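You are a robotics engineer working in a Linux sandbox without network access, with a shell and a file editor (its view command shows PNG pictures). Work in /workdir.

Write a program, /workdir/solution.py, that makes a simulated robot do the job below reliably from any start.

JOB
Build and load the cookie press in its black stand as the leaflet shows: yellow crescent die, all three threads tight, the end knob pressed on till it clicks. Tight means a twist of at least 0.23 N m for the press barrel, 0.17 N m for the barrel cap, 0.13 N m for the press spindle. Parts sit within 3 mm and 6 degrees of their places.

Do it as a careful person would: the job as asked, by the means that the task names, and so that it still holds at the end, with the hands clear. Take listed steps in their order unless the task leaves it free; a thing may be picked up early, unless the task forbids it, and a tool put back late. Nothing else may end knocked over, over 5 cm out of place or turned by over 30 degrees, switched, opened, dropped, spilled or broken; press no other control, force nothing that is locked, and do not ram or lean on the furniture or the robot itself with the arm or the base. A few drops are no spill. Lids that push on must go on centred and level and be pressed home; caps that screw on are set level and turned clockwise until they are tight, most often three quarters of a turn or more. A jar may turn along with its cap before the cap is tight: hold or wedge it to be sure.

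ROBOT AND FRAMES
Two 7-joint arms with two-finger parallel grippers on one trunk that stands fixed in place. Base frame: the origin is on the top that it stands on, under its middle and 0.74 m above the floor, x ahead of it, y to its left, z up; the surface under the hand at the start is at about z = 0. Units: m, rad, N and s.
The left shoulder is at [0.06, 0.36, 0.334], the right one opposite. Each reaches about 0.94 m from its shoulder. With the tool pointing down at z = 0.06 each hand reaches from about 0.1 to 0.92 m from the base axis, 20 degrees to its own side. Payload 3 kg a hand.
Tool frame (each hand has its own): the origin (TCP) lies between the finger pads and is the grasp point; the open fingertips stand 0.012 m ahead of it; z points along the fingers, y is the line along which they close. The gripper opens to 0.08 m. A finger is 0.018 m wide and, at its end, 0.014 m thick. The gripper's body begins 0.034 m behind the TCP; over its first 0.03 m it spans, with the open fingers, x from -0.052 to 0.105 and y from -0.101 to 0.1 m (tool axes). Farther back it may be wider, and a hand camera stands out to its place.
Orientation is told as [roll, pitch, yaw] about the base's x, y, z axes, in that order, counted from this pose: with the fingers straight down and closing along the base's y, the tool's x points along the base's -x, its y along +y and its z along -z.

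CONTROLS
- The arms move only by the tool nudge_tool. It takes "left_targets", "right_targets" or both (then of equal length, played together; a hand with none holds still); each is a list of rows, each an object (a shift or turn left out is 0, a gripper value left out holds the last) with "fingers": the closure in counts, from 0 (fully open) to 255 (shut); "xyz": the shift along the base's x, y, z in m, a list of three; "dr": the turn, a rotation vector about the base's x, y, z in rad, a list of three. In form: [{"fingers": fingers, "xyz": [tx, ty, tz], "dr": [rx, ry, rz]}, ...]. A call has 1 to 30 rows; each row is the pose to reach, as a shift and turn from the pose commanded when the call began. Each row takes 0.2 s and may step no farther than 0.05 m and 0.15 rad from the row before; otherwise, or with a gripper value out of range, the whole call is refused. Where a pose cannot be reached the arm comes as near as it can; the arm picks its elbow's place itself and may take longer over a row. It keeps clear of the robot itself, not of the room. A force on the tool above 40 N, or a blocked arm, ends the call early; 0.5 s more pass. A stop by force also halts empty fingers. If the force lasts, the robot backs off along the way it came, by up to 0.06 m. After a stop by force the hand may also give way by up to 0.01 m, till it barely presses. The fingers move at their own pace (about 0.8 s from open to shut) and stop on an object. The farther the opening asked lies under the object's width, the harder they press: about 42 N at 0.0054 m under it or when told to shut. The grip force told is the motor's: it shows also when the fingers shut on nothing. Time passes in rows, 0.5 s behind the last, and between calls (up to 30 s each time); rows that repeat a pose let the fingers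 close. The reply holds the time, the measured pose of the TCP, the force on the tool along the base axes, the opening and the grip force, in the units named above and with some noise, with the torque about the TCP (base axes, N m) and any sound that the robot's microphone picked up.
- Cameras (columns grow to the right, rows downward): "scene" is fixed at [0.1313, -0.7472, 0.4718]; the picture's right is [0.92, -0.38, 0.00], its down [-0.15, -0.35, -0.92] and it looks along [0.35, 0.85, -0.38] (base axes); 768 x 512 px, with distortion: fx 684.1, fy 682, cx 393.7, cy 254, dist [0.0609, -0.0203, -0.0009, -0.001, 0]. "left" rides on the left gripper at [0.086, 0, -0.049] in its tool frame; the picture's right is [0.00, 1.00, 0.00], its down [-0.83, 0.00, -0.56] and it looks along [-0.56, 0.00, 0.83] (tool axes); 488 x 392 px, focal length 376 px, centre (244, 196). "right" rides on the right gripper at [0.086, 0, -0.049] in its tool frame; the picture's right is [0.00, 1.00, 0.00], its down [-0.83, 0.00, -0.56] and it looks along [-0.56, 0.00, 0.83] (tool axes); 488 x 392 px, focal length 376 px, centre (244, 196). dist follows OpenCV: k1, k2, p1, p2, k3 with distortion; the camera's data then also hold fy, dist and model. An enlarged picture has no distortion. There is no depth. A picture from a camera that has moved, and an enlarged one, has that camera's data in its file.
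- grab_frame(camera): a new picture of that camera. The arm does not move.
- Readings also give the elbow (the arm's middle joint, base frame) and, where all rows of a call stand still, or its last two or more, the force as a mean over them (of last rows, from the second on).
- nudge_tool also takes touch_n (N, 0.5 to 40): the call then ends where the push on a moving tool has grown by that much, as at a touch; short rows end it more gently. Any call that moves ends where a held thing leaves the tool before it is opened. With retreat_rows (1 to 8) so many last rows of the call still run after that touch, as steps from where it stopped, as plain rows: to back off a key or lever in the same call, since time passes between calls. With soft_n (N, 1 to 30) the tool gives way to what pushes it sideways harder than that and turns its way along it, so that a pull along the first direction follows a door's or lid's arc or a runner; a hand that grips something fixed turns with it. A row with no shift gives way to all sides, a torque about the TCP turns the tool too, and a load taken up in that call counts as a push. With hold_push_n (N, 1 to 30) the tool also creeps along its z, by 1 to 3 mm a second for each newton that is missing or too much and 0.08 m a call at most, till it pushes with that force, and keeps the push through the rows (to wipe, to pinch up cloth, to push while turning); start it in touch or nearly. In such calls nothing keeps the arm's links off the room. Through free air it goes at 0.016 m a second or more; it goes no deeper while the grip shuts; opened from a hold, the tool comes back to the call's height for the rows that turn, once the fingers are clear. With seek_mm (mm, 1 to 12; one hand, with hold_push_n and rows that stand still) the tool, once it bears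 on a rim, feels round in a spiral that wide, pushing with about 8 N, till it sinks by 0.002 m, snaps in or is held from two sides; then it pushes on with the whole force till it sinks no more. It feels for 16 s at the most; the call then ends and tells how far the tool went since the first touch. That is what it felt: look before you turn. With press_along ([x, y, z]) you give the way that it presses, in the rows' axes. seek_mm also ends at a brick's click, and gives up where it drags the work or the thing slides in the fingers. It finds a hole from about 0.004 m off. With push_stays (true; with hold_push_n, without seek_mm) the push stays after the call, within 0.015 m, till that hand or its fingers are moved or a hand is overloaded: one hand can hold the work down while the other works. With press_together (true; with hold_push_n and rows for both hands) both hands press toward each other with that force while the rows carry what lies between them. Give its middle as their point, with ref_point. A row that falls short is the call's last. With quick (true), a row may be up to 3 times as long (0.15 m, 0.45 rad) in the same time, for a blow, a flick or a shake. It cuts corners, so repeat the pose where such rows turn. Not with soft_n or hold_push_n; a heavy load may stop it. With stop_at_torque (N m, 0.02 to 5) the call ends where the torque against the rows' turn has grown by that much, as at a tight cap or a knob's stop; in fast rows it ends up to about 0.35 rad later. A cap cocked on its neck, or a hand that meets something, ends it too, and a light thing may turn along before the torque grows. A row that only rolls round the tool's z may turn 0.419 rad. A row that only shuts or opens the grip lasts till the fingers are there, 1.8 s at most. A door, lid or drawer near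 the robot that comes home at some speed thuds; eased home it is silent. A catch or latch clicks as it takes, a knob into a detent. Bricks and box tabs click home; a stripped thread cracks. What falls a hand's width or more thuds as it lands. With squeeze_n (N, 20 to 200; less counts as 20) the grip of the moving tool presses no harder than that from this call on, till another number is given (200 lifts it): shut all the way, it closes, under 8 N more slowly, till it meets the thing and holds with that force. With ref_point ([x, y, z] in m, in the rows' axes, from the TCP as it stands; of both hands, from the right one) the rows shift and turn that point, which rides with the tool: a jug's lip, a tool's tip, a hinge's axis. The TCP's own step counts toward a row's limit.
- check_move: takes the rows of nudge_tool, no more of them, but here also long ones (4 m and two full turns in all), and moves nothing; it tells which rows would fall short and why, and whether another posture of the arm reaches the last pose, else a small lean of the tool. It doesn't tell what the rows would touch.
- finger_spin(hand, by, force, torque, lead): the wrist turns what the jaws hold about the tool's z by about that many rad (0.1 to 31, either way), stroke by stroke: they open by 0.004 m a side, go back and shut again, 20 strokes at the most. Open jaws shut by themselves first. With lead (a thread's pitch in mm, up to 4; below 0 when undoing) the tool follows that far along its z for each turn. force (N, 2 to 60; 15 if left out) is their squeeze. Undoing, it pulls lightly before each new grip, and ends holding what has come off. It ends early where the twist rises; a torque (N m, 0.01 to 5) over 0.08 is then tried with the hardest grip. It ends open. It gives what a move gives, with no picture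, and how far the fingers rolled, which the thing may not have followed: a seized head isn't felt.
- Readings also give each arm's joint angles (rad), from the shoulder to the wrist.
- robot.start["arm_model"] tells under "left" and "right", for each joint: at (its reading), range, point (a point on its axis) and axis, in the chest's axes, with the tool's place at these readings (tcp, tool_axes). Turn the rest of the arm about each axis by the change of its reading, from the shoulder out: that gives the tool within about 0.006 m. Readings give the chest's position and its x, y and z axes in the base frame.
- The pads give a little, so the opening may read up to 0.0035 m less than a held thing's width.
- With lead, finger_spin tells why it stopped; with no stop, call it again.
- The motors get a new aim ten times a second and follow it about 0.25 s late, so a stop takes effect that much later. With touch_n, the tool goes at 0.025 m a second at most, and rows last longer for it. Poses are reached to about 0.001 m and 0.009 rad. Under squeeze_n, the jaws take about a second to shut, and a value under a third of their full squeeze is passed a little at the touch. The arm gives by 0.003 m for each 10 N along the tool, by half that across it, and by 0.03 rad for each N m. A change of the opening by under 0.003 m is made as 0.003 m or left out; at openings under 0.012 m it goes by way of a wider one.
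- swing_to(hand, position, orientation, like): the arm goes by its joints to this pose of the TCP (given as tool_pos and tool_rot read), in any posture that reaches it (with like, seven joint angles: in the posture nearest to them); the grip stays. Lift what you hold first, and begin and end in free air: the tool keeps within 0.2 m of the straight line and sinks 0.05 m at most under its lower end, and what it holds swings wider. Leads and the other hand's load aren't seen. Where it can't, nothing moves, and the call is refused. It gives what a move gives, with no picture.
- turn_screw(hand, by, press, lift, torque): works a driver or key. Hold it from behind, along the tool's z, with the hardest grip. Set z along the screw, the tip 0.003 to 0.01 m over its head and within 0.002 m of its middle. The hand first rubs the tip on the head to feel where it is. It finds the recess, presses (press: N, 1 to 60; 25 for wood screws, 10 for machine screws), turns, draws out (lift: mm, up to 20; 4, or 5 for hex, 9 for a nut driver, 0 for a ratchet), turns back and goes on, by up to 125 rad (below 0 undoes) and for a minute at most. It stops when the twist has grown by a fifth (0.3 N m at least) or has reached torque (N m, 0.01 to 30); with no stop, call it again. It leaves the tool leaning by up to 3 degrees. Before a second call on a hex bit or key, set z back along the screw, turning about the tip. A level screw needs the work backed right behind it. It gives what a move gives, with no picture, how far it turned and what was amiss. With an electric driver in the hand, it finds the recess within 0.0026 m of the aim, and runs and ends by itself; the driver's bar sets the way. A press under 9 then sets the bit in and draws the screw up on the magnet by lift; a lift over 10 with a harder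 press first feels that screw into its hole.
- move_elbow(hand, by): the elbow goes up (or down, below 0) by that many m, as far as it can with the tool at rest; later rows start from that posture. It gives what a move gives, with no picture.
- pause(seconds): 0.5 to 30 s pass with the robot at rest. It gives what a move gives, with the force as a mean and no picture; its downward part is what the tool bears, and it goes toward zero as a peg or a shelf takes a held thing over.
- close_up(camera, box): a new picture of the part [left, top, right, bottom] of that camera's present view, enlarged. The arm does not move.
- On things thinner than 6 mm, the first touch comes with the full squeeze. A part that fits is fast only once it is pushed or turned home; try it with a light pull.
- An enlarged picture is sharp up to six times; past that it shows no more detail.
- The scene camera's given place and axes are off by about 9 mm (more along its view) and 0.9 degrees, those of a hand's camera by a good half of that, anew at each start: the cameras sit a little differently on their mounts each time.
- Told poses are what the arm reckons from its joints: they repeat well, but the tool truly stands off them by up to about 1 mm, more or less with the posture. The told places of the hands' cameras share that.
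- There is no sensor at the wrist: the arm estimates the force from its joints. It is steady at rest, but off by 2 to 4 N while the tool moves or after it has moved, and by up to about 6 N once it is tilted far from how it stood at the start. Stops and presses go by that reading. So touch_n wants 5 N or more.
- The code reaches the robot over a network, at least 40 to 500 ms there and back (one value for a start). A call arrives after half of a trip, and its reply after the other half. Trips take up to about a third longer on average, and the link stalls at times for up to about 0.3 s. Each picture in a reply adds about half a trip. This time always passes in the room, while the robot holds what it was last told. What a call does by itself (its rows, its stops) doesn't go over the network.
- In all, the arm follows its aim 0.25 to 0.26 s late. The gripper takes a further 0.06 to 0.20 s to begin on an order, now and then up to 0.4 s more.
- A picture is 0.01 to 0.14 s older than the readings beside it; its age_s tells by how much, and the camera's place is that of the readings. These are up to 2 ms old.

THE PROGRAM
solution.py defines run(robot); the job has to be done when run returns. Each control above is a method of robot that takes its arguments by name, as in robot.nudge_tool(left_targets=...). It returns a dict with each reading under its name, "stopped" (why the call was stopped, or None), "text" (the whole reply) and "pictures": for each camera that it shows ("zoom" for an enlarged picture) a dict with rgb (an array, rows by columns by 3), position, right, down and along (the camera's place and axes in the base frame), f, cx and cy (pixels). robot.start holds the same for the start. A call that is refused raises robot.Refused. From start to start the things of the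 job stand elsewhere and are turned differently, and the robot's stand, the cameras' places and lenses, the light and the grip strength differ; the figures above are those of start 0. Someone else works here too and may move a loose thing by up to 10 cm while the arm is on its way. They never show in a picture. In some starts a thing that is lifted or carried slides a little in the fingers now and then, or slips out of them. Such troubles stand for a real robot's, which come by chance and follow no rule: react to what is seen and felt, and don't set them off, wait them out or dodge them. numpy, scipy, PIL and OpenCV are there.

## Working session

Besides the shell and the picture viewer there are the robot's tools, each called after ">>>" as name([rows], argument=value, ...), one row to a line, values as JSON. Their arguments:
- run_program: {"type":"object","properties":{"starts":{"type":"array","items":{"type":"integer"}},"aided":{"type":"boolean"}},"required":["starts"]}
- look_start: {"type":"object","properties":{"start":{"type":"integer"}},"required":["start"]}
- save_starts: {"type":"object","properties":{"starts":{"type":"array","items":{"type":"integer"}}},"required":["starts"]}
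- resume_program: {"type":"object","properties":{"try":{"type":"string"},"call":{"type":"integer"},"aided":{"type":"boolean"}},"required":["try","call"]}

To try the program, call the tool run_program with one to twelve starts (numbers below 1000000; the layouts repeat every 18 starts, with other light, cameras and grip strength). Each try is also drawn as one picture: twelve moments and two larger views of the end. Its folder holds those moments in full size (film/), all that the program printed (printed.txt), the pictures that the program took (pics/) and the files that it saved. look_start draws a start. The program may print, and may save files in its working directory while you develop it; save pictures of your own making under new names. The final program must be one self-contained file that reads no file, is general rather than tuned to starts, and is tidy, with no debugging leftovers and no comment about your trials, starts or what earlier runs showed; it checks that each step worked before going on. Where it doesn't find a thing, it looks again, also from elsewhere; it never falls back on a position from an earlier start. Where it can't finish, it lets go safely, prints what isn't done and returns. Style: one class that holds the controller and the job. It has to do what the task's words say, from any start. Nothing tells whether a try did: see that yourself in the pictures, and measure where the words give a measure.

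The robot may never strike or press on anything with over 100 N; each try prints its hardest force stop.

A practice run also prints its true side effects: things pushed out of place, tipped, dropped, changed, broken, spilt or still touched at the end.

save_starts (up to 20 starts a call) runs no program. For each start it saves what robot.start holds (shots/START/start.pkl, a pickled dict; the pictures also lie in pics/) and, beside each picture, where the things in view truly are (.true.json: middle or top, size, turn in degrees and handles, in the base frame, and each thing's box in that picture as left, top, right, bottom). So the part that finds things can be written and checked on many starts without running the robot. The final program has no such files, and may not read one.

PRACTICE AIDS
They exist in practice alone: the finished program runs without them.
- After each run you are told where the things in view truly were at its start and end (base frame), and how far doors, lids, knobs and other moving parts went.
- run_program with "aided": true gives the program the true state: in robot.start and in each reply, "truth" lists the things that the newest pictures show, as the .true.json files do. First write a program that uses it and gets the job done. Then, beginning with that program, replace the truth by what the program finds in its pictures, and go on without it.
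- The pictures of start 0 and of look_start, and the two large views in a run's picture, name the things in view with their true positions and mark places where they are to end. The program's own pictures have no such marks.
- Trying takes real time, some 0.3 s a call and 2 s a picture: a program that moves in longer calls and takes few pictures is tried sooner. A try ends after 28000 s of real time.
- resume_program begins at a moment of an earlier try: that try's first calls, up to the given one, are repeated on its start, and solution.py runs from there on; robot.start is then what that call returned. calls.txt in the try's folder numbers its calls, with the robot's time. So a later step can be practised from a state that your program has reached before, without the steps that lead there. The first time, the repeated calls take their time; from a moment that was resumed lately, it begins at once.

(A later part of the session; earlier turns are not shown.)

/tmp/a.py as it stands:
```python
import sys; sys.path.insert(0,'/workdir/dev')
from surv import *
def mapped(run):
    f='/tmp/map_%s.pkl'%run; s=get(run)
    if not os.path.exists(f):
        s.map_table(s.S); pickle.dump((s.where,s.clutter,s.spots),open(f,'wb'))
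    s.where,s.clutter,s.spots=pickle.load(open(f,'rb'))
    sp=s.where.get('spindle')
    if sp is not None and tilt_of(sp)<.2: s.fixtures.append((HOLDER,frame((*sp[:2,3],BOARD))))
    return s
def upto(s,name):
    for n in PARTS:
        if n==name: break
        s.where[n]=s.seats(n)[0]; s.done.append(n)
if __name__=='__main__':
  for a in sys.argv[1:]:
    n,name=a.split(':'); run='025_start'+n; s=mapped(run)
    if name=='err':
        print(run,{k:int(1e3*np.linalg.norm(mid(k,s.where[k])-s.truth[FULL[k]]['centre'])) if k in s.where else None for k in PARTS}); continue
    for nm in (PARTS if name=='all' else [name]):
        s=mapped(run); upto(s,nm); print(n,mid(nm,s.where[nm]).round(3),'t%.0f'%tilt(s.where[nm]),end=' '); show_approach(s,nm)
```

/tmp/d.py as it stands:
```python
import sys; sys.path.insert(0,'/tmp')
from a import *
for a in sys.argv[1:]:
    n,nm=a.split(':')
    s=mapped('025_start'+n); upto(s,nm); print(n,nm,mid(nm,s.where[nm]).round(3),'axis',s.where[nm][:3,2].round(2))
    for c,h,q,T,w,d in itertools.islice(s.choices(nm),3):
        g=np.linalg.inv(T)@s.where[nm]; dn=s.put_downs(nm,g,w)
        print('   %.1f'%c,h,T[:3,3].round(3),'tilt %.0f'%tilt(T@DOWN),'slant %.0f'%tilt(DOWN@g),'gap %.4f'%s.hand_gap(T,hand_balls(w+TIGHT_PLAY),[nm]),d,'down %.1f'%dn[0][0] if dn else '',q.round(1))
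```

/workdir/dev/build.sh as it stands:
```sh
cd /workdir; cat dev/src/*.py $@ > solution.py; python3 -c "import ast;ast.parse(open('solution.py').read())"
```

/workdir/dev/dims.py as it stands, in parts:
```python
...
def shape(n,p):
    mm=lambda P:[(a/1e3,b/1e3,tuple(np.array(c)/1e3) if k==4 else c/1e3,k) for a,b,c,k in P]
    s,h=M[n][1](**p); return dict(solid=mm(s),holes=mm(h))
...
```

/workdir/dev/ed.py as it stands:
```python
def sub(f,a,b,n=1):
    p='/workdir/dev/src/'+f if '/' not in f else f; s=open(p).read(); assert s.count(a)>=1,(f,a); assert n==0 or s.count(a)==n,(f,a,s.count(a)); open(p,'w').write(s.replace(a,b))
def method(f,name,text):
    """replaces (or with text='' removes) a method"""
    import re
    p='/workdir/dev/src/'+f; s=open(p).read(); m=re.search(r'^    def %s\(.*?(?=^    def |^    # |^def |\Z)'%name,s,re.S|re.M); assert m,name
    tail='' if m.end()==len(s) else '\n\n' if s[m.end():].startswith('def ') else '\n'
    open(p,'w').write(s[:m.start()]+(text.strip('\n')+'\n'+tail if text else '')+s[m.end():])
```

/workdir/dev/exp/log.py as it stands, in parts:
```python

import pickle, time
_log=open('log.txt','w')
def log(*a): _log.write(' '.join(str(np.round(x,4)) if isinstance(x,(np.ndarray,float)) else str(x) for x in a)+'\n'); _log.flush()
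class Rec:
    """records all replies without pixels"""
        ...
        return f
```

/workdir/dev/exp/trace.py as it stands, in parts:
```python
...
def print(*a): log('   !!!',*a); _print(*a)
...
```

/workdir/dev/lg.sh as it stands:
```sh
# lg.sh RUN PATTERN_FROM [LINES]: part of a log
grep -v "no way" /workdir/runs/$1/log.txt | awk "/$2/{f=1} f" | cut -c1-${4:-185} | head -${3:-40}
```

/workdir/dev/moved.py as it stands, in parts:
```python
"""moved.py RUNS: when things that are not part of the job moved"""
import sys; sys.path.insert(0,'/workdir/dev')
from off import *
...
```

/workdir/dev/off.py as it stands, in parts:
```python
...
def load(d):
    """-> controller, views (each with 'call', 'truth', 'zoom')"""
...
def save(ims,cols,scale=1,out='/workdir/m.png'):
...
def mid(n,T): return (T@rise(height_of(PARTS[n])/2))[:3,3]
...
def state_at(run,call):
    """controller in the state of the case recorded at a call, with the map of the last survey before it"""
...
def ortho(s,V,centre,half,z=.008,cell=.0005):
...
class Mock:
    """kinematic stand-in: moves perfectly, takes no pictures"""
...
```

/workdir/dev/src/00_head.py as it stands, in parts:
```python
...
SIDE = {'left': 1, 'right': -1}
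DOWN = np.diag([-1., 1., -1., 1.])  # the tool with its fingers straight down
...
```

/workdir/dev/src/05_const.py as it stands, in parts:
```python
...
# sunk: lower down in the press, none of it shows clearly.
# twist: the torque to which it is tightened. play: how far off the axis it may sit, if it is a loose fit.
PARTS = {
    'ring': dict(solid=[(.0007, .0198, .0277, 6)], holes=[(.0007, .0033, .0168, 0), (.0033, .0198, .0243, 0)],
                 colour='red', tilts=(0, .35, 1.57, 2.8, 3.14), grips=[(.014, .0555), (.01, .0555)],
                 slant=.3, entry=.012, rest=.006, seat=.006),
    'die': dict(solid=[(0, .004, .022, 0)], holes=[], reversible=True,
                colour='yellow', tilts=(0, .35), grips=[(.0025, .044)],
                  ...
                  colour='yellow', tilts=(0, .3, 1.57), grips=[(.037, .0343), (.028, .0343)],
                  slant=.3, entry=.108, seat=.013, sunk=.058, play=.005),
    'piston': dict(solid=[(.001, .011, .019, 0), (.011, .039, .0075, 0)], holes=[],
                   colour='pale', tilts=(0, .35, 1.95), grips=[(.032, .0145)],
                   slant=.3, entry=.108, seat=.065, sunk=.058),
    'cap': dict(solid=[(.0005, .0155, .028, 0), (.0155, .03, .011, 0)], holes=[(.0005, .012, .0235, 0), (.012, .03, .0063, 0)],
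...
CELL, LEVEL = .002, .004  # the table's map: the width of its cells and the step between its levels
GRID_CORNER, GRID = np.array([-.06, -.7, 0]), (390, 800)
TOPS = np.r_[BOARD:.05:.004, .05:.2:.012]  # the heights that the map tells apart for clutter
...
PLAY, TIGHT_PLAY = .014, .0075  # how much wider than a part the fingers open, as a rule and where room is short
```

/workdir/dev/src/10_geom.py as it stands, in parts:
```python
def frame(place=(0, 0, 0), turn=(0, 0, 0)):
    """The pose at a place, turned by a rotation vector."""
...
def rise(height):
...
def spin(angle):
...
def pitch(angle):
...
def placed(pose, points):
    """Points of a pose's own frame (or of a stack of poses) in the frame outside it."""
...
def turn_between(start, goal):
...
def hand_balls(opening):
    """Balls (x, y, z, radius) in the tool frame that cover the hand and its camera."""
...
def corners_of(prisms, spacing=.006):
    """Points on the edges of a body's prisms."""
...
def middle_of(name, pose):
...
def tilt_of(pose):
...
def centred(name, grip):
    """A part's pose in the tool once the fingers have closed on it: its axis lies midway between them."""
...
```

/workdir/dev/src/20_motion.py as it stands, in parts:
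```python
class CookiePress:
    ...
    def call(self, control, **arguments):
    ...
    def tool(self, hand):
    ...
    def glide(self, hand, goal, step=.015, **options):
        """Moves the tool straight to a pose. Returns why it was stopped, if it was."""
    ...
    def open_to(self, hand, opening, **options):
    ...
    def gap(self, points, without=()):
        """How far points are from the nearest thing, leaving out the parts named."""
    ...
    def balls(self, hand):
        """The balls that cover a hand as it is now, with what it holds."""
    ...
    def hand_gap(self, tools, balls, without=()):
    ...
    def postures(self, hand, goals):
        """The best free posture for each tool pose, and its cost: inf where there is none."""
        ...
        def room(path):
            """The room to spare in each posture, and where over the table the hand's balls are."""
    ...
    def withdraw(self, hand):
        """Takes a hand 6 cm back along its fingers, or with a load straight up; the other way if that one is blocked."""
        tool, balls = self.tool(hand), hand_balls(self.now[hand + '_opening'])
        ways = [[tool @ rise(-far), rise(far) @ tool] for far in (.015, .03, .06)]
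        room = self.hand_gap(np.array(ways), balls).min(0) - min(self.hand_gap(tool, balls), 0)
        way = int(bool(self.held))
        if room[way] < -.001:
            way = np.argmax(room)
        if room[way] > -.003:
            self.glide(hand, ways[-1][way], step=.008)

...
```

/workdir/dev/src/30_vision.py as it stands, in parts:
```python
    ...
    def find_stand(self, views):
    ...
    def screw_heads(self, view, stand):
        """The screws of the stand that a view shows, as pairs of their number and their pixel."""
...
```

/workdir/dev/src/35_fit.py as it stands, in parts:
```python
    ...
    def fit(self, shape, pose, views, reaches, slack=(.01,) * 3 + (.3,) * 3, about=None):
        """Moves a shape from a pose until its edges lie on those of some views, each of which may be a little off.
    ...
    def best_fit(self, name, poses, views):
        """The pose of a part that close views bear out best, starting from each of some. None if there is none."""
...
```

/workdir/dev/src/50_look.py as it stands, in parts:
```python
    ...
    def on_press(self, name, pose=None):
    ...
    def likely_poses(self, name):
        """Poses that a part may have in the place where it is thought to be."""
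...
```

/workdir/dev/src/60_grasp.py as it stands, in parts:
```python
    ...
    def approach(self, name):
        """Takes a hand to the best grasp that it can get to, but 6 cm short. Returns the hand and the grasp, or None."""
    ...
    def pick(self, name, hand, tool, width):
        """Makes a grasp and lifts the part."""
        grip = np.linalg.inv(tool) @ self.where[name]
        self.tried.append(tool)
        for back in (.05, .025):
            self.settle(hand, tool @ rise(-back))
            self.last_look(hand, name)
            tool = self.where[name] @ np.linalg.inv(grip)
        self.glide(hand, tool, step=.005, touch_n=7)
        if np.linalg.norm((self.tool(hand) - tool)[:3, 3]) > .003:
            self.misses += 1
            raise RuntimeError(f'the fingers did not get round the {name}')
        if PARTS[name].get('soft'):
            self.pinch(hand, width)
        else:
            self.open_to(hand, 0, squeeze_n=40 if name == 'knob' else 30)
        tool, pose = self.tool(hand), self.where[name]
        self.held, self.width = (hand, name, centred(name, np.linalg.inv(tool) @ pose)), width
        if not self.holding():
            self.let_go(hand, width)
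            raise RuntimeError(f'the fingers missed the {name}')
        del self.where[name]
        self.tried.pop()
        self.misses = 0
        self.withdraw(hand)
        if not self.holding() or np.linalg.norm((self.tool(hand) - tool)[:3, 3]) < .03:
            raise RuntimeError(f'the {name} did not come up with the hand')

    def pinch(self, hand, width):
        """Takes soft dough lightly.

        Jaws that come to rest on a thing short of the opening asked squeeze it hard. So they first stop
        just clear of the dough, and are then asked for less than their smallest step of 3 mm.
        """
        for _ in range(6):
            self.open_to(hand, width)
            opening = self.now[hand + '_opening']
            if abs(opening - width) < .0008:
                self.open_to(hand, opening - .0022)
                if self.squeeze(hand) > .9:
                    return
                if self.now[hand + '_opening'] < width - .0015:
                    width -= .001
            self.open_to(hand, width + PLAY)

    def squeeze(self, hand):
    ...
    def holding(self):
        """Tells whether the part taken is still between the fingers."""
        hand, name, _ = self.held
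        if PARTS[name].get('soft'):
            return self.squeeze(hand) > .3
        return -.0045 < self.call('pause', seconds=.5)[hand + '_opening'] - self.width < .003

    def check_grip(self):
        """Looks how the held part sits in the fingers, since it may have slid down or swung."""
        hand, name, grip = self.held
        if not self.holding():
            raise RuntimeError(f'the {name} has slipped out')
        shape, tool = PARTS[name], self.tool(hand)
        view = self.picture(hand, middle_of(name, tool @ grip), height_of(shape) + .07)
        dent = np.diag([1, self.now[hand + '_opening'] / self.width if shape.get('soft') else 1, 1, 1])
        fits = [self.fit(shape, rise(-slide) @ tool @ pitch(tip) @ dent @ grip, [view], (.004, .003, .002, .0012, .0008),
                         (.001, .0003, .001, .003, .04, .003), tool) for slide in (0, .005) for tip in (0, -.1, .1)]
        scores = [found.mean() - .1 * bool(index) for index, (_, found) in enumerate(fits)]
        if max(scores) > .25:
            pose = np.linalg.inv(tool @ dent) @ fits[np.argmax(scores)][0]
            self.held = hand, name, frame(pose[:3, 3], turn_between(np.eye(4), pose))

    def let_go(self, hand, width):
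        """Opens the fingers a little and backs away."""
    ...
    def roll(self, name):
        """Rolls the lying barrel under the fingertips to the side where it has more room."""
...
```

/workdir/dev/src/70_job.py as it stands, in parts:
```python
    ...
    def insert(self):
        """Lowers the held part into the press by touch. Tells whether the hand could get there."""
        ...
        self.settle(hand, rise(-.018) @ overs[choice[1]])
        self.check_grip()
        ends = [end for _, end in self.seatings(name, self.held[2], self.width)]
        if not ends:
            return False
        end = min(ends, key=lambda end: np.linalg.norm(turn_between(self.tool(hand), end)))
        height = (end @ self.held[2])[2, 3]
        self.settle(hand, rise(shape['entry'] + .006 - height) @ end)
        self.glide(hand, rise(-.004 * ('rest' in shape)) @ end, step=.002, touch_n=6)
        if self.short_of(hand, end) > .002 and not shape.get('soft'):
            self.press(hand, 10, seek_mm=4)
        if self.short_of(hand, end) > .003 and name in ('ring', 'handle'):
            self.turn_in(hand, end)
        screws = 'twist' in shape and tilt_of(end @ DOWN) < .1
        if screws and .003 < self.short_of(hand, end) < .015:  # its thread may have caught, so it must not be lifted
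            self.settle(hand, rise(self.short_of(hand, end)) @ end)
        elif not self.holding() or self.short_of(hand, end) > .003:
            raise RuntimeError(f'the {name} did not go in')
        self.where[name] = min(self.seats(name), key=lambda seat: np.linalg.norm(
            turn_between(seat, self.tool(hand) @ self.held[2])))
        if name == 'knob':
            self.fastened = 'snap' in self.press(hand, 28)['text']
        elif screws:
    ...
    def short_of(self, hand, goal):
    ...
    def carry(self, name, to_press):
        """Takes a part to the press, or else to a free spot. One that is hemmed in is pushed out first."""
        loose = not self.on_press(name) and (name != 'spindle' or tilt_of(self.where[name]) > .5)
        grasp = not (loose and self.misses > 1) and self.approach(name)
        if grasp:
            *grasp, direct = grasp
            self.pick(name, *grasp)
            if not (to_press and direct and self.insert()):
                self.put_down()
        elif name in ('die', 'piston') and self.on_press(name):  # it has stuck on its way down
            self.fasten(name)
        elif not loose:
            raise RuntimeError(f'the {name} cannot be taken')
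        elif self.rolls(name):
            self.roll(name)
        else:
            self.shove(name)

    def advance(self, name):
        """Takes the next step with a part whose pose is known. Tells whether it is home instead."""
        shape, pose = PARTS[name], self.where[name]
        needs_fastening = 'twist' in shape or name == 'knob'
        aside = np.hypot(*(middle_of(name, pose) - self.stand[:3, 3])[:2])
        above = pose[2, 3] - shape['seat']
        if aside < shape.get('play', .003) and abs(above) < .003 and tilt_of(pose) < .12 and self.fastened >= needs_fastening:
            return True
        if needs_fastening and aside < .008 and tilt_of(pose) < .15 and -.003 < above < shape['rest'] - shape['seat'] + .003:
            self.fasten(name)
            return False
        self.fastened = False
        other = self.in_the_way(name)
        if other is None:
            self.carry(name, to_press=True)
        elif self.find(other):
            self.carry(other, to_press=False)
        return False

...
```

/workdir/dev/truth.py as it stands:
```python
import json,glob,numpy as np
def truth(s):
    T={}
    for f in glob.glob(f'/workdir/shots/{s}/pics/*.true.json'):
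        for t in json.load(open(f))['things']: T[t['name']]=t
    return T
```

```bash
cd /workdir && cat > /tmp/e.py <<'E'
import sys; sys.path.insert(0,'/workdir/dev')
from ed import *
sub('60_grasp.py',"""        if not self.holding():
            self.let_go(hand, width)
            raise RuntimeError(f'the fingers missed the {name}')""","""        if not self.holding() or not -.0045 < self.now[hand + '_opening'] - width < .003:
            self.let_go(hand, width)
            raise RuntimeError(f'the fingers missed the {name}')""")
sub('60_grasp.py',"""        return -.0045 < self.call('pause', seconds=.5)[hand + '_opening'] - self.width < .003""","""        return self.call('pause', seconds=.5)[hand + '_opening'] > .004""")
sub('60_grasp.py',"""        fits = [self.fit(shape, rise(-slide) @ tool @ pitch(tip) @ dent @ grip, [view], (.004, .003, .002, .0012, .0008),
                         (.001, .0003, .001, .003, .04, .003), tool) for slide in (0, .005) for tip in (0, -.1, .1)]
        scores = [found.mean() - .1 * bool(index) for index, (_, found) in enumerate(fits)]
        if max(scores) > .25:
            pose = np.linalg.inv(tool @ dent) @ fits[np.argmax(scores)][0]
            self.held = hand, name, frame(pose[:3, 3], turn_between(np.eye(4), pose))""","""        best = .25
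        for slide, tip in itertools.product((0, .006, .012), (0, -.1, .1)):
            pose, found = self.fit(shape, rise(-slide) @ tool @ pitch(tip) @ dent @ grip, [view],
                                   (.004, .003, .002, .0012, .0008), (.001, .001, .001, .01, .04, .01), tool)
            score = found.mean() - .04 * bool(slide) - .06 * bool(tip)
            if score > best:
                best, pose = score, np.linalg.inv(tool @ dent) @ pose
                self.held = hand, name, centred(name, frame(pose[:3, 3], turn_between(np.eye(4), pose)))""")
sub('60_grasp.py',"""        self.open_to(hand, width + PLAY)
        self.held = None""","""        self.open_to(hand, max(width, self.now[hand + '_opening']) + PLAY)
        self.held = None""")
sub('20_motion.py',"""        if room[way] > -.003:
            self.glide(hand, ways[-1][way], step=.008)""","""        if room[way] > -.003 and 'left the tool' in (self.glide(hand, ways[-1][way], step=.008) or ''):
            self.glide(hand, ways[-1][way], step=.008)  # with a light grip, that may be a false alarm""")
sub('70_job.py',"rise(-.004 * ('rest' in shape)) @ end","rise(-.008 * ('rest' in shape)) @ end")
sub('70_job.py',".003 < self.short_of(hand, end) < .015:",".003 < self.short_of(hand, end) < .025:")
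sub('70_job.py',"""        if aside < shape.get('play', .003) and abs(above) < .003 and tilt_of(pose) < .12 and self.fastened >= needs_fastening:""","""        play, lean = (.003, .12) if 'rest' in shape else (.005, .2)
        if aside < play and abs(above) < .003 and tilt_of(pose) < lean and self.fastened >= needs_fastening:""")
sub('05_const.py',", sunk=.058, play=.005)",", sunk=.058)")
sub('05_const.py',"# twist: the torque to which it is tightened. play: how far off the axis it may sit, if it is a loose fit.","# twist: the torque to which it is tightened.")
sub('70_job.py',"""        grasp = not (loose and self.misses > 1) and self.approach(name)
""","""        top = placed(self.where[name], corners_of(PARTS[name]['solid']))[:, 2].max()
        inside = self.on_press(name) and 'rest' not in PARTS[name] and top < PARTS[name]['entry']
        grasp = not (inside or loose and self.misses > 1) and self.approach(name)
""")
E
python3 /tmp/e.py && grep -n "def centred" -A6 dev/src/10_geom.py && grep -n "dough log" runs/028_start*/printed.txt | head -3; ls runs/028_start34; cat dev/moved.py | head -30
```

```text
197:def centred(name, grip):
198-    """A part's pose in the tool once the fingers have closed on it: its axis lies midway between them."""
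199-    axis = grip[:3, 2] * (1, 0, 1)
200-    grip = frame(turn=np.cross(grip[:3, 2], axis / np.linalg.norm(axis))) @ grip
201-    return frame((0, -grip[1, 3], 0)) @ grip
calls.txt
cases.pkl
film
film.png
log.txt
pics
printed.txt
replies.pkl
solution.py
"""moved.py RUNS: when things that are not part of the job moved"""
import sys; sys.path.insert(0,'/workdir/dev')
from off import *
for run in sys.argv[1:]:
    R=replies('/workdir/runs/'+run); last={}
    for i,(n,k,r) in enumerate(R):
        if isinstance(r,str): continue
        for t in r.get('truth',[]):
            if t['name'] in NAMES or 'centre' not in t: continue
            key=t['name']; x=np.r_[t['centre'],t.get('yaw',0),t.get('tilt',0)]
            olds=last.setdefault(key,[]); near=[o for o in olds if np.abs(o[1]-x)[:3].max()<.0025 and np.abs(o[1]-x)[3:].max()<4]
            if near: near[0][0]=i; continue
            if olds:
                o=min(olds,key=lambda o:np.abs(o[1]-x)[:3].max())
                if np.abs(o[1]-x)[:3].max()<.06: print(run,key,'calls %d..%d'%(o[0],i),o[1],'->',x)
            olds.append([i,x])
```

```bash
cd /workdir && bash dev/lg.sh 028_start34 "study barrel" 16 200; cat /tmp/h.py
```

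```text
 197  391 study barrel mid [0.3546 0.4612 0.0251] t92.1 y-103.6 true [0.354, 0.462, 0.025] t93 y72.0 share 0.38 (7s)
 197  391 approach none 
   !!! Trying again: the barrel cannot be reached
 208  424 study barrel mid [0.3544 0.4613 0.0246] t92.4 y-104.8 true [0.354, 0.462, 0.025] t93 y72.0 share 0.39 (7s)
 208  424 approach none 
   !!! Trying again: the barrel cannot be reached
 220  457 study barrel mid [0.3544 0.4613 0.0247] t92.5 y-103.8 true [0.354, 0.462, 0.025] t93 y72.0 share 0.40 (7s)
 222  472 approach right tool [0.3419 0.4598 0.0323 t30.7 y-9.9] grip [59.1 0.0 -0.9 | -56.4 0.0 -88.8] direct False 
          last look: shift [ 0.1 -0.1  0.1] share 0.45
 232  484 pick open 0.0441 force 22.8 grip [59.2 0.0 1.2 | -56.5 0.0 -88.7] 
 236  491 check_grip [59.2 0.0 1.2 | -56.5 0.0 -88.7] mid [0.1966 0.0682 0.0666] true [0.196, 0.068, 0.064] t87 y133.0 share 0.29 
 240  496 glide right goal [0.1864 0.0624 0.0312 t9.7 y30.0] at [0.1863 0.0623 0.0413 t9.7 y30.2] touch F[-1.2, 0.8, -0.5] 
 242  500 put_down done 
 248  511 study barrel mid [0.1934 0.0644 0.0251] t92.4 y-60.6 true [0.194, 0.065, 0.025] t93 y111.0 share 0.32 (12s)
 250  533 approach right tool [0.2137 0.0740 0.0323 t26.8 y-155.7] grip [-20.7 0.0 14.5 | 53.8 0.0 82.2] direct False 
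 259  544 pick open 0.0523 force 22.7 grip [-20.5 0.0 15.0 | 53.8 -0.0 82.1] 
import sys; sys.path.insert(0,'/tmp')
from a import *
for n in (14,16,13,6):
    s=mapped('025_start%d'%n); upto(s,'barrel'); c=next(s.choices('barrel'),None); print(n,mid('barrel',s.where['barrel']).round(3),c and round(c[0],1)); m=Mock(s); g=s.glide
    s.glide=lambda h,T,**k:(print('   ',h,T[:3,3].round(3),'tilt %.0f'%tilt(T@DOWN),k),g(h,T,**k))[1]
    try: s.roll('barrel')
    except RuntimeError as e: print(e)
for n in (9,14,8):
    s=mapped('025_start%d'%n); upto(s,'die'); print(n,s.effort('die'),s.in_the_way('die')); s.where.pop('barrel'); print(s.effort('die'),s.in_the_way('die'))
```

```bash
cd /workdir && cat > /tmp/r.py <<'E'
import sys; sys.path.insert(0,'/workdir/dev')
from off import *
s,c=state_at('028_start34',197); s.tried=[]; print(s.now['left_opening'],s.now['right_opening'])
s.where['barrel']=s.best_fit('barrel',s.likely_poses('barrel'),c['views']); print(mid('barrel',s.where['barrel']))
m=Mock(s); r=s.reach
def reach(goals,extra=0,hands=tuple(SIDE)):
    goals=np.array(goals)
    for h in hands:
        print(h,'gap',s.hand_gap(goals,s.balls(h)),'\n closed',s.hand_gap(goals,hand_balls(0)),'\n cost',s.postures(h,goals)[1])
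    x=r(goals,extra,hands); print(x); return x
s.reach=reach
try: s.roll('barrel')
except RuntimeError as e: print(e)
im,g=ortho(s,s.S,(.35,.46),.15); save([im],1)
E
python3 /tmp/r.py
```

```text
0.08 0.0581
[0.3546 0.4612 0.0251]
left gap [-0.0183 -0.0172 -0.008   0.004   0.0041  0.0051 -0.0067 -0.0183 -0.0172 -0.008   0.004   0.0041  0.0051 -0.0067] 
 closed [-0.0183 -0.0172 -0.008   0.0092  0.01    0.0077 -0.0067 -0.0183 -0.0172 -0.008   0.0092  0.01    0.0077 -0.0067] 
 cost [2.5732 3.8284 5.0316 5.9298 5.835  6.2779 7.2038 1.0841 2.0074 4.1587 4.9688 5.6308 6.1377 7.3013]
right gap [-0.0183 -0.0172 -0.008   0.0028  0.0029  0.0051 -0.0067 -0.0183 -0.0172 -0.008   0.0028  0.0029  0.0051 -0.0067] 
 closed [-0.0183 -0.0172 -0.008   0.0092  0.01    0.0077 -0.0067 -0.0183 -0.0172 -0.008   0.0092  0.01    0.0077 -0.0067] 
 cost [inf inf inf inf inf inf inf inf inf inf inf inf inf inf]
None
the barrel cannot be reached
```

View /workdir/m.png

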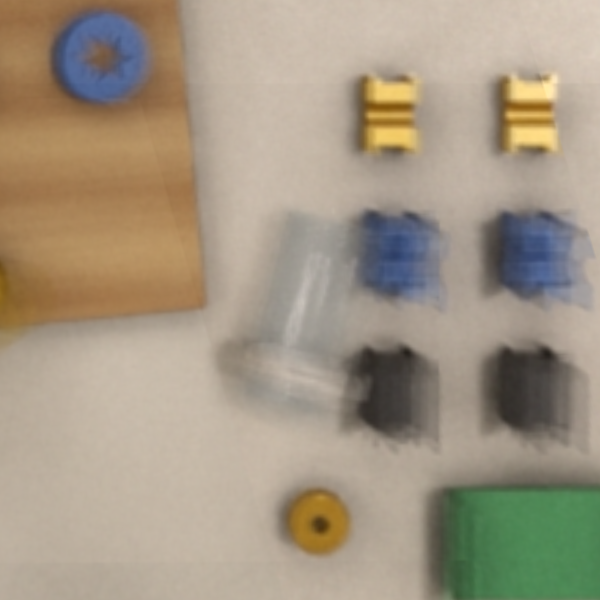

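```bash
cd /workdir; grep -l "barrel cannot be reached" runs/02[6-8]*/printed.txt; cat >> /tmp/r.py <<'E'
name='barrel'; pose=s.where[name]; (_, length, radius, _) = PARTS[name]['solid'][0]
axis = placed(rise(.01) @ pose, np.linspace((0, 0, 0), (0, 0, length), 10))
way = max((frame(middle_of(name, pose), (0, 0, np.arctan2(pose[1, 2], pose[0, 2]) + turn)) for turn in (0, np.pi)), key=lambda way: s.gap(axis + .025 * way[:3, 1], [name]).min())
print(way)
for lean in np.linspace(-.6,.6,7):
    T=way @ frame((0, -.008, radius - .003), (0, lean, 0)) @ rise(.012) @ DOWN; b=hand_balls(0); g=s.gap(placed(T,b[:,:3]),[name])-b[:,3]; print('%.1f'%lean,g.min().round(4),b[g.argmin()],placed(T,b[:,:3])[g.argmin()])
h=np.where(s.clutter<0,TOPS,0).max(2); x,y=np.int32((np.array([.35,.46])-.15-GRID_CORNER[:2])/CELL)
save([im,cv2.resize(h[x:x+150,y:y+150]*2000,(600,600),interpolation=cv2.INTER_NEAREST)],2,.7)
E
python3 /tmp/r.py | tail -12
```

```text
runs/027_start16/printed.txt
runs/028_start34/printed.txt
the barrel cannot be reached
[[-0.9681 -0.2505  0.      0.3546]
 [ 0.2505 -0.9681  0.      0.4612]
 [ 0.      0.      1.      0.0251]
 [ 0.      0.      0.      1.    ]]
-0.6 -0.0263 [ 0.    -0.078 -0.085  0.03 ] [0.4291 0.5308 0.1252]
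-0.4 -0.0172 [ 0.    -0.078 -0.085  0.03 ] [0.4127 0.535  0.1344]
-0.2 -0.008 [ 0.    -0.078 -0.085  0.03 ] [0.3948 0.5396 0.1402]
0.0 0.002 [ 0.009 -0.027 -0.024  0.   ] [0.3721 0.4928 0.0811]
0.2 0.0002 [-0.04   0.    -0.064  0.025] [0.304  0.4826 0.1116]
0.4 -0.0075 [ 0.    -0.078 -0.085  0.03 ] [0.3396 0.5539 0.1344]
0.6 -0.0221 [ 0.    -0.078 -0.085  0.03 ] [0.3231 0.5582 0.1252]
```

View /workdir/m.png

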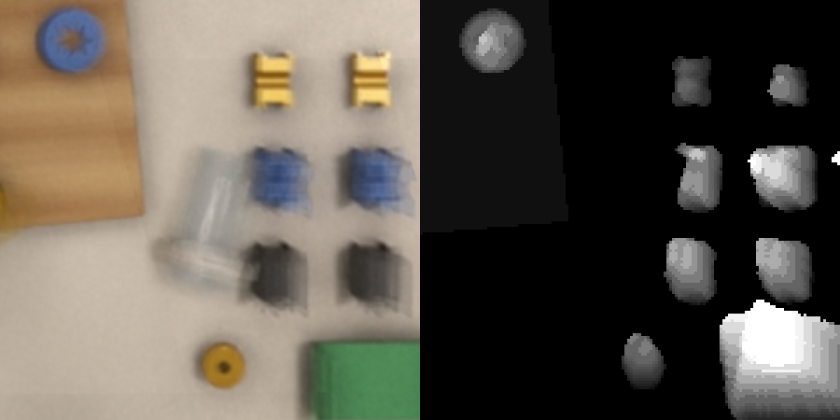

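```bash
cd /workdir; for r in 025_start14 025_start16 026_start13 026_start14 027_start14; do echo == $r; head -5 runs/$r/printed.txt | cut -c1-150; done
```

```text
== 025_start14
Trying again: the die cannot be reached
Trying again: the right hand did not get to its place: it fell short
Trying again: the die cannot be reached
Trying again: the die cannot be reached
Trying again: the die cannot be reached
== 025_start16
Trying again: the barrel did not come up with the hand
Trying again: the fingers did not get round the barrel
Trying again: the fingers did not get round the barrel
Trying again: the barrel cannot be reached
Trying again: the barrel cannot be reached
== 026_start13
== 026_start14
== 027_start14
Trying again: the handle did not go in
Trying again: the handle did not go in
Trying again: the handle did not go in
Trying again: the handle did not go in
```

```bash
cd /workdir && cat > /tmp/e.py <<'E'
import sys; sys.path.insert(0,'/workdir/dev')
from ed import *
method('60_grasp.py','roll','''
    def roll(self, name):
        """Rolls the lying barrel under the fingertips to the side where it has more room."""
        pose, self.misses, (_, length, radius, _) = self.where[name], 0, PARTS[name]['solid'][0]
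        axis = placed(rise(.01) @ pose, np.linspace((0, 0, 0), (0, 0, length), 10))
        way = max((frame(middle_of(name, pose), (0, 0, np.arctan2(pose[1, 2], pose[0, 2]) + turn)) for turn in (0, np.pi)),
                  key=lambda way: self.gap(axis + .025 * way[:3, 1], [name]).min())
        leans, turns = np.reshape(np.meshgrid(np.linspace(-.6, .6, 7), np.arange(4) * np.pi / 2), (2, -1))
        starts = np.array([way @ frame((0, -.008, radius - .003), (0, lean, 0)) @ spin(turn) @ rise(.012) @ DOWN
                           for lean, turn in zip(leans, turns)])
        self.tried.append(starts[0])
        for hand in SIDE:
            self.open_to(hand, 0)
        cramped = np.maximum(.005 - self.hand_gap(starts, hand_balls(0), [name]), 0)
        choice = self.reach(rise(.04) @ starts, 4 * np.abs(leans) + 1000 * cramped)
        if not choice:
            raise RuntimeError(f'the {name} cannot be reached')
        hand, index = choice
        self.glide(hand, starts[index], step=.002, touch_n=5)
        self.glide(hand, frame(.04 * way[:3, 1]) @ self.tool(hand), step=.003, hold_push_n=5, press_along=[0, 0, -1])
        self.withdraw(hand)
        del self.where[name]
''')
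E
python3 /tmp/e.py && python3 /tmp/r.py 2>&1 | grep -E "^\('|None|cannot"; bash dev/build.sh dev/exp/log.py dev/exp/trace.py dev/exp/cases.py
```

```text
('left', np.int64(23))
```

>>> run_program(starts=[52,20,22,23,25,29,30,33], aided=true)

```text
start 52: the program ran to its end; ended at 1493 s after 538 calls; force stops 0; side effects: none; picture: runs/029_start52/film.png
truly, at the start (base frame, m): nose ring middle [0.379, 0.186, 0.017], turned -147.0 degrees; crescent die middle [0.237, 0.277, 0.018], turned -85.0 degrees; dough log middle [0.342, 0.298, 0.034], turned 1.0 degrees; press piston middle [0.22, -0.034, 0.024], turned -82.0 degrees; cross handle middle [0.29, -0.181, 0.015], turned -1.0 degrees; press barrel middle [0.354, 0.462, 0.025], turned 72.0 degrees; barrel cap middle [0.418, -0.023, 0.02], turned 162.0 degrees; press spindle middle [0.36, -0.21, 0.063], turned -90.0 degrees; end knob middle [0.291, -0.281, 0.009], turned -32.0 degrees; cookie press leaflet middle [0.605, 0.122, 0.133], turned -97.0 degrees; thumb nut middle [0.46, 0.47, 0.008], turned -90.0 degrees; upper bearing block middle [0.393, 0.505, 0.019], turned -90.0 degrees; spindle board middle [0.32, -0.125, 0.019], turned -90.0 degrees; dough chute middle [0.47, 0.58, 0.017], turned -90.0 degrees; die board middle [0.281, 0.282, 0.008], turned -85.0 degrees; middle bearing block middle [0.325, 0.507, 0.021], turned -93.0 degrees
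truly, at the end (base frame, m): nose ring middle [0.33, 0.08, 0.016], turned -90.0 degrees; crescent die middle [0.33, 0.08, 0.011], turned -76.0 degrees; dough log middle [0.33, 0.08, 0.039], turned -12.0 degrees; press piston middle [0.331, 0.08, 0.085], turned -23.0 degrees; cross handle middle [0.33, 0.08, 0.198], turned 49.0 degrees; press barrel middle [0.33, 0.08, 0.06], turned -134.0 degrees; barrel cap middle [0.33, 0.08, 0.112], turned 116.0 degrees; press spindle middle [0.33, 0.08, 0.16], turned -131.0 degrees; end knob middle [0.331, 0.08, 0.215], turned -56.0 degrees

start 20: the program ran to its end; ended at 1371 s after 524 calls; force stops 0; side effects: none; picture: runs/029_start20/film.png
truly, at the start (base frame, m): nose ring middle [0.381, 0.237, 0.018], turned 143.0 degrees; crescent die middle [0.243, 0.293, 0.018], turned -74.0 degrees; dough log middle [0.3, 0.331, 0.034], turned 92.0 degrees; press piston middle [0.308, -0.245, 0.028], turned -141.0 degrees; cross handle middle [0.237, -0.067, 0.013], turned 37.0 degrees; press barrel middle [0.337, 0.416, 0.031], turned -52.0 degrees; barrel cap middle [0.417, -0.071, 0.023], turned 107.0 degrees; press spindle middle [0.377, -0.219, 0.063], turned -88.0 degrees; end knob middle [0.313, -0.136, 0.017], turned -68.0 degrees; thumb nut middle [0.46, 0.47, 0.008], turned -90.0 degrees; cookie press leaflet middle [0.599, 0.027, 0.133], turned -87.0 degrees; upper bearing block middle [0.393, 0.505, 0.019], turned -90.0 degrees; dough chute middle [0.47, 0.58, 0.017], turned -90.0 degrees; middle bearing block middle [0.325, 0.505, 0.021], turned -90.0 degrees; die board middle [0.287, 0.306, 0.008], turned -74.0 degrees; upper bearing block middle [0.393, 0.575, 0.019], turned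 -90.0 degrees
truly, at the end (base frame, m): nose ring middle [0.33, 0.08, 0.016], turned -89.0 degrees; crescent die middle [0.331, 0.079, 0.011], turned -95.0 degrees; dough log middle [0.331, 0.08, 0.039], turned 66.0 degrees; cross handle middle [0.33, 0.08, 0.198], turned 116.0 degrees; press barrel middle [0.33, 0.08, 0.06], turned -102.0 degrees; barrel cap middle [0.33, 0.08, 0.111], turned 121.0 degrees; press spindle middle [0.33, 0.08, 0.16], turned -123.0 degrees; end knob middle [0.33, 0.08, 0.214], turned -54.0 degrees; bridge bar middle [0.467, 0.77, 0.006], turned -90.0 degrees

start 22: the program ran to its end; ended at 1042 s after 426 calls; force stops 0; side effects: none; picture: runs/029_start22/film.png
truly, at the start (base frame, m): nose ring middle [0.351, 0.094, 0.016], turned 77.0 degrees; crescent die middle [0.218, 0.185, 0.018], turned -94.0 degrees; dough log middle [0.331, 0.185, 0.034], turned 25.0 degrees; press piston middle [0.248, -0.338, 0.028], turned -58.0 degrees; cross handle middle [0.324, -0.219, 0.015], turned 132.0 degrees; press barrel middle [0.31, 0.295, 0.03], turned 25.0 degrees; barrel cap middle [0.368, -0.111, 0.02], turned 138.0 degrees; press spindle middle [0.31, -0.31, 0.063], turned -90.0 degrees; end knob middle [0.174, -0.141, 0.009], turned 10.0 degrees; cookie press leaflet middle [0.544, -0.086, 0.133], turned -93.0 degrees; thumb nut middle [0.41, 0.37, 0.008], turned -90.0 degrees; upper bearing block middle [0.343, 0.405, 0.019], turned -90.0 degrees; dough chute middle [0.42, 0.48, 0.017], turned -90.0 degrees; spindle board middle [0.27, -0.225, 0.019], turned -90.0 degrees
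truly, at the end (base frame, m): nose ring middle [0.28, -0.02, 0.016], turned 151.0 degrees; crescent die middle [0.28, -0.021, 0.011], turned -75.0 degrees; dough log middle [0.28, -0.019, 0.039], turned 27.0 degrees; cross handle middle [0.28, -0.021, 0.198], turned 123.0 degrees; press barrel middle [0.28, -0.02, 0.06], turned 43.0 degrees; barrel cap middle [0.28, -0.02, 0.111], turned 109.0 degrees; press spindle middle [0.28, -0.02, 0.16], turned -118.0 degrees; end knob middle [0.28, -0.02, 0.214], turned 77.0 degrees; dough roller leaflet middle [0.584, 0.67, 0.133], turned -90.0 degrees

start 23: the program ran to its end; ended at 1304 s after 481 calls; force stops 0; side effects: none; picture: runs/029_start23/film.png
truly, at the start (base frame, m): nose ring middle [0.407, 0.252, 0.018], turned 94.0 degrees; crescent die middle [0.273, 0.298, 0.018], turned -88.0 degrees; dough log middle [0.335, 0.321, 0.034], turned -92.0 degrees; press piston middle [0.404, -0.034, 0.028], turned 12.0 degrees; cross handle middle [0.245, -0.171, 0.015], turned 146.0 degrees; press barrel middle [0.532, 0.319, 0.025], turned 155.0 degrees; barrel cap middle [0.274, -0.266, 0.02], turned -123.0 degrees; press spindle middle [0.36, -0.21, 0.063], turned -90.0 degrees; end knob middle [0.369, 0.014, 0.009], turned 150.0 degrees; cookie press leaflet middle [0.601, 0.073, 0.133], turned -82.0 degrees; thumb nut middle [0.46, 0.47, 0.008], turned -90.0 degrees; die board middle [0.318, 0.3, 0.008], turned -88.0 degrees; spindle board middle [0.32, -0.125, 0.019], turned -90.0 degrees; upper bearing block middle [0.393, 0.505, 0.019], turned -90.0 degrees; star die middle [0.269, 0.383, 0.018], turned -88.0 degrees; flower die middle [0.276, 0.214, 0.018], turned -88.0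 degrees
truly, at the end (base frame, m): nose ring middle [0.33, 0.08, 0.016], turned 151.0 degrees; crescent die middle [0.33, 0.08, 0.011], turned -59.0 degrees; dough log middle [0.33, 0.082, 0.039], turned -91.0 degrees; press piston middle [0.33, 0.081, 0.085], turned -3.0 degrees; cross handle middle [0.33, 0.08, 0.198], turned 175.0 degrees; press barrel middle [0.33, 0.08, 0.06], turned -82.0 degrees; barrel cap middle [0.33, 0.08, 0.111], turned -127.0 degrees; press spindle middle [0.33, 0.08, 0.16], turned -124.0 degrees; end knob middle [0.33, 0.08, 0.214], turned 152.0 degrees

start 25: the program ran to its end; ended at 1138 s after 509 calls; force stops 0; side effects: none; picture: runs/029_start25/film.png
truly, at the start (base frame, m): nose ring middle [0.373, 0.123, 0.018], turned -27.0 degrees; crescent die middle [0.268, 0.217, 0.018], turned -98.0 degrees; dough log middle [0.443, 0.201, 0.017], turned 82.0 degrees; press piston middle [0.303, -0.085, 0.024], turned 95.0 degrees; cross handle middle [0.244, -0.268, 0.015], turned 64.0 degrees; press barrel middle [0.365, 0.289, 0.056], turned -98.0 degrees; barrel cap middle [0.401, -0.15, 0.023], turned 58.0 degrees; press spindle middle [0.36, -0.31, 0.063], turned -90.0 degrees; end knob middle [0.219, -0.167, 0.009], turned -179.0 degrees; cookie press leaflet middle [0.598, 0.065, 0.133], turned -84.0 degrees; thumb nut middle [0.46, 0.37, 0.008], turned -90.0 degrees; spindle board middle [0.32, -0.225, 0.019], turned -90.0 degrees; die board middle [0.313, 0.211, 0.008], turned -98.0 degrees; upper bearing block middle [0.393, 0.405, 0.019], turned -90.0 degrees; dough chute middle [0.47, 0.48, 0.017], turned -90.0 degrees; star die middle [0.281, 0.301, 0.018], turned -98.0 degrees
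truly, at the end (base frame, m): nose ring middle [0.331, -0.02, 0.016], turned 30.0 degrees; crescent die middle [0.332, -0.02, 0.011], turned -77.0 degrees; dough log middle [0.33, -0.02, 0.039], turned 31.0 degrees; press piston middle [0.331, -0.02, 0.085], turned 151.0 degrees; cross handle middle [0.33, -0.02, 0.198], turned 126.0 degrees; press barrel middle [0.331, -0.02, 0.06], turned -92.0 degrees; barrel cap middle [0.331, -0.02, 0.112], turned 44.0 degrees; press spindle middle [0.331, -0.02, 0.16], turned -174.0 degrees; end knob middle [0.331, -0.02, 0.214], turned -119.0 degrees
Trying again: the dough did not come up with the hand

start 29: the program ran to its end; ended at 359 s after 211 calls; force stops 0; side effects: none; picture: runs/029_start29/film.png
truly, at the start (base frame, m): nose ring middle [0.295, 0.121, 0.015], turned 173.0 degrees; crescent die middle [0.208, 0.255, 0.018], turned -86.0 degrees; dough log middle [0.393, 0.219, 0.017], turned 95.0 degrees; press piston middle [0.238, -0.052, 0.028], turned -177.0 degrees; cross handle middle [0.23, -0.219, 0.015], turned -54.0 degrees; press barrel middle [0.387, 0.387, 0.025], turned 23.0 degrees; barrel cap middle [0.35, -0.111, 0.023], turned 115.0 degrees; press spindle middle [0.31, -0.26, 0.063], turned -90.0 degrees; end knob middle [0.236, -0.335, 0.009], turned -119.0 degrees; cookie press leaflet middle [0.56, 0.023, 0.133], turned -95.0 degrees; spindle board middle [0.27, -0.175, 0.019], turned -90.0 degrees; flower die middle [0.214, 0.17, 0.018], turned -86.0 degrees; die board middle [0.253, 0.258, 0.008], turned -86.0 degrees; thumb nut middle [0.41, 0.42, 0.008], turned -90.0 degrees
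truly, at the end (base frame, m): nose ring middle [0.295, 0.121, 0.015], turned 173.0 degrees; crescent die middle [0.208, 0.255, 0.018], turned -86.0 degrees; dough log middle [0.393, 0.219, 0.017], turned 95.0 degrees; press piston middle [0.238, -0.052, 0.028], turned -177.0 degrees; cross handle middle [0.23, -0.219, 0.015], turned -54.0 degrees; press barrel middle [0.387, 0.387, 0.025], turned 23.0 degrees; barrel cap middle [0.35, -0.111, 0.023], turned 115.0 degrees; press spindle middle [0.31, -0.26, 0.063], turned -90.0 degrees; end knob middle [0.236, -0.335, 0.009], turned -119.0 degrees; dough roller leaflet middle [0.584, 0.72, 0.133], turned -90.0 degrees; bridge bar middle [0.417, 0.72, 0.006], turned -90.0 degrees
Not done: ring, die, barrel, dough, piston, cap, spindle, handle, knob (the stand was not found)

start 30: the program ran to its end; ended at 1450 s after 611 calls; force stops 0; side effects: none; picture: runs/029_start30/film.png
truly, at the start (base frame, m): nose ring middle [0.316, 0.129, 0.018], turned 178.0 degrees; crescent die middle [0.21, 0.247, 0.018], turned -94.0 degrees; dough log middle [0.274, 0.359, 0.034], turned 73.0 degrees; press piston middle [0.209, -0.161, 0.028], turned -72.0 degrees; cross handle middle [0.229, -0.263, 0.015], turned -92.0 degrees; press barrel middle [0.34, 0.347, 0.033], turned 95.0 degrees; barrel cap middle [0.295, -0.068, 0.023], turned 95.0 degrees; press spindle middle [0.321, -0.276, 0.063], turned -89.0 degrees; end knob middle [0.362, -0.286, 0.017], turned -112.0 degrees; cookie press leaflet middle [0.528, 0.149, 0.133], turned -83.0 degrees; thumb nut middle [0.41, 0.42, 0.008], turned -90.0 degrees; die board middle [0.255, 0.245, 0.008], turned -94.0 degrees
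truly, at the end (base frame, m): nose ring middle [0.28, 0.03, 0.016], turned -150.0 degrees; crescent die middle [0.281, 0.029, 0.011], turned -104.0 degrees; dough log middle [0.28, 0.03, 0.039], turned 77.0 degrees; press piston middle [0.28, 0.03, 0.085], turned -62.0 degrees; cross handle middle [0.28, 0.03, 0.198], turned -61.0 degrees; press barrel middle [0.28, 0.03, 0.06], turned -133.0 degrees; barrel cap middle [0.28, 0.03, 0.111], turned 93.0 degrees; press spindle middle [0.28, 0.03, 0.16], turned -122.0 degrees; end knob middle [0.28, 0.03, 0.214], turned -82.0 degrees; dough roller leaflet middle [0.584, 0.72, 0.133], turned -90.0 degrees; bridge bar middle [0.417, 0.72, 0.006], turned -90.0 degrees
Trying again: the ring did not come up with the hand
Trying again: the right arm was stopped on its way: stopped (right hand): the held thing left the tool; the commanded pose is now the measured one

start 33: the program ran to its end; ended at 1370 s after 594 calls; force stops 0; side effects: none; picture: runs/029_start33/film.png
truly, at the start (base frame, m): nose ring middle [0.36, 0.172, 0.016], turned -33.0 degrees; crescent die middle [0.225, 0.285, 0.018], turned -90.0 degrees; dough log middle [0.31, 0.285, 0.034], turned -90.0 degrees; press piston middle [0.172, -0.093, 0.024], turned -130.0 degrees; cross handle middle [0.231, -0.261, 0.015], turned 112.0 degrees; press barrel middle [0.32, 0.423, 0.031], turned 120.0 degrees; barrel cap middle [0.338, -0.014, 0.022], turned 2.0 degrees; press spindle middle [0.314, -0.217, 0.063], turned -89.0 degrees; end knob middle [0.298, -0.169, 0.017], turned -74.0 degrees; cookie press leaflet middle [0.518, 0.184, 0.133], turned -89.0 degrees; thumb nut middle [0.41, 0.47, 0.008], turned -90.0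 degrees; spindle board middle [0.272, -0.133, 0.019], turned -89.0 degrees; die board middle [0.27, 0.285, 0.008], turned -90.0 degrees; flower die middle [0.225, 0.2, 0.018], turned -90.0 degrees; star die middle [0.225, 0.37, 0.018], turned -90.0 degrees
truly, at the end (base frame, m): nose ring middle [0.28, 0.08, 0.016], turned 91.0 degrees; crescent die middle [0.281, 0.08, 0.011], turned -102.0 degrees; dough log middle [0.28, 0.079, 0.039], turned -109.0 degrees; press piston middle [0.28, 0.079, 0.085], turned -158.0 degrees; cross handle middle [0.28, 0.08, 0.198], turned -84.0 degrees; press barrel middle [0.28, 0.08, 0.06], turned -115.0 degrees; barrel cap middle [0.28, 0.08, 0.112], turned -9.0 degrees; press spindle middle [0.28, 0.08, 0.16], turned -142.0 degrees; end knob middle [0.28, 0.08, 0.214], turned -11.0 degrees; dough roller leaflet middle [0.584, 0.77, 0.133], turned -90.0 degrees
```

```bash
cd /workdir && grep -v "no way" runs/029_start29/log.txt | cut -c1-160 | head -20; cat > /tmp/c.py <<'E'
import sys; sys.path.insert(0,'/workdir/dev')
from off import *
s,V=load('/workdir/runs/029_start29'); S=V[:12]; st=s.find_stand(S); print(st,len(V))
for v in V[:26]: print(v['call'],v['hand'],v['zoom'],len(s.screw_heads(v,st)),end=' | ')
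save([v['rgb'] for v in V[12:26]],5,.4)
E
python3 /tmp/c.py
```

```text
  48   70 calibrate left [0.2801 0.0305 0.0000 t0.0 y0.1] 
  70  114 calibrate right None 
 117  183 calibrate left [0.2799 0.0305 0.0000 t0.0 y0.1] 
 139  229 calibrate right None 
 185  304 calibrate left [0.2801 0.0305 0.0000 t0.0 y-0.0] 
 207  348 calibrate right None 
   !!! Not done: ring, die, barrel, dough, piston, cap, spindle, handle, knob (the stand was not found)
[0.284 0.03  0.   ] 78
6 right False 0 | 8 right False 2 | 10 right False 3 | 12 right False 4 | 14 right False 4 | 16 right False 0 | 21 left False 0 | 23 left False 0 | 25 left False 0 | 27 left False 2 | 29 left False 3 | 31 left False 4 | 33 left True 4 | 35 left True 4 | 37 left True 4 | 39 left True 4 | 41 left True 4 | 43 left True 4 | 48 left True 4 | 55 right True 4 | 57 right True 4 | 59 right True 4 | 61 right True 4 | 63 right True 4 | 65 right True 4 | 70 right True 4 | 
```

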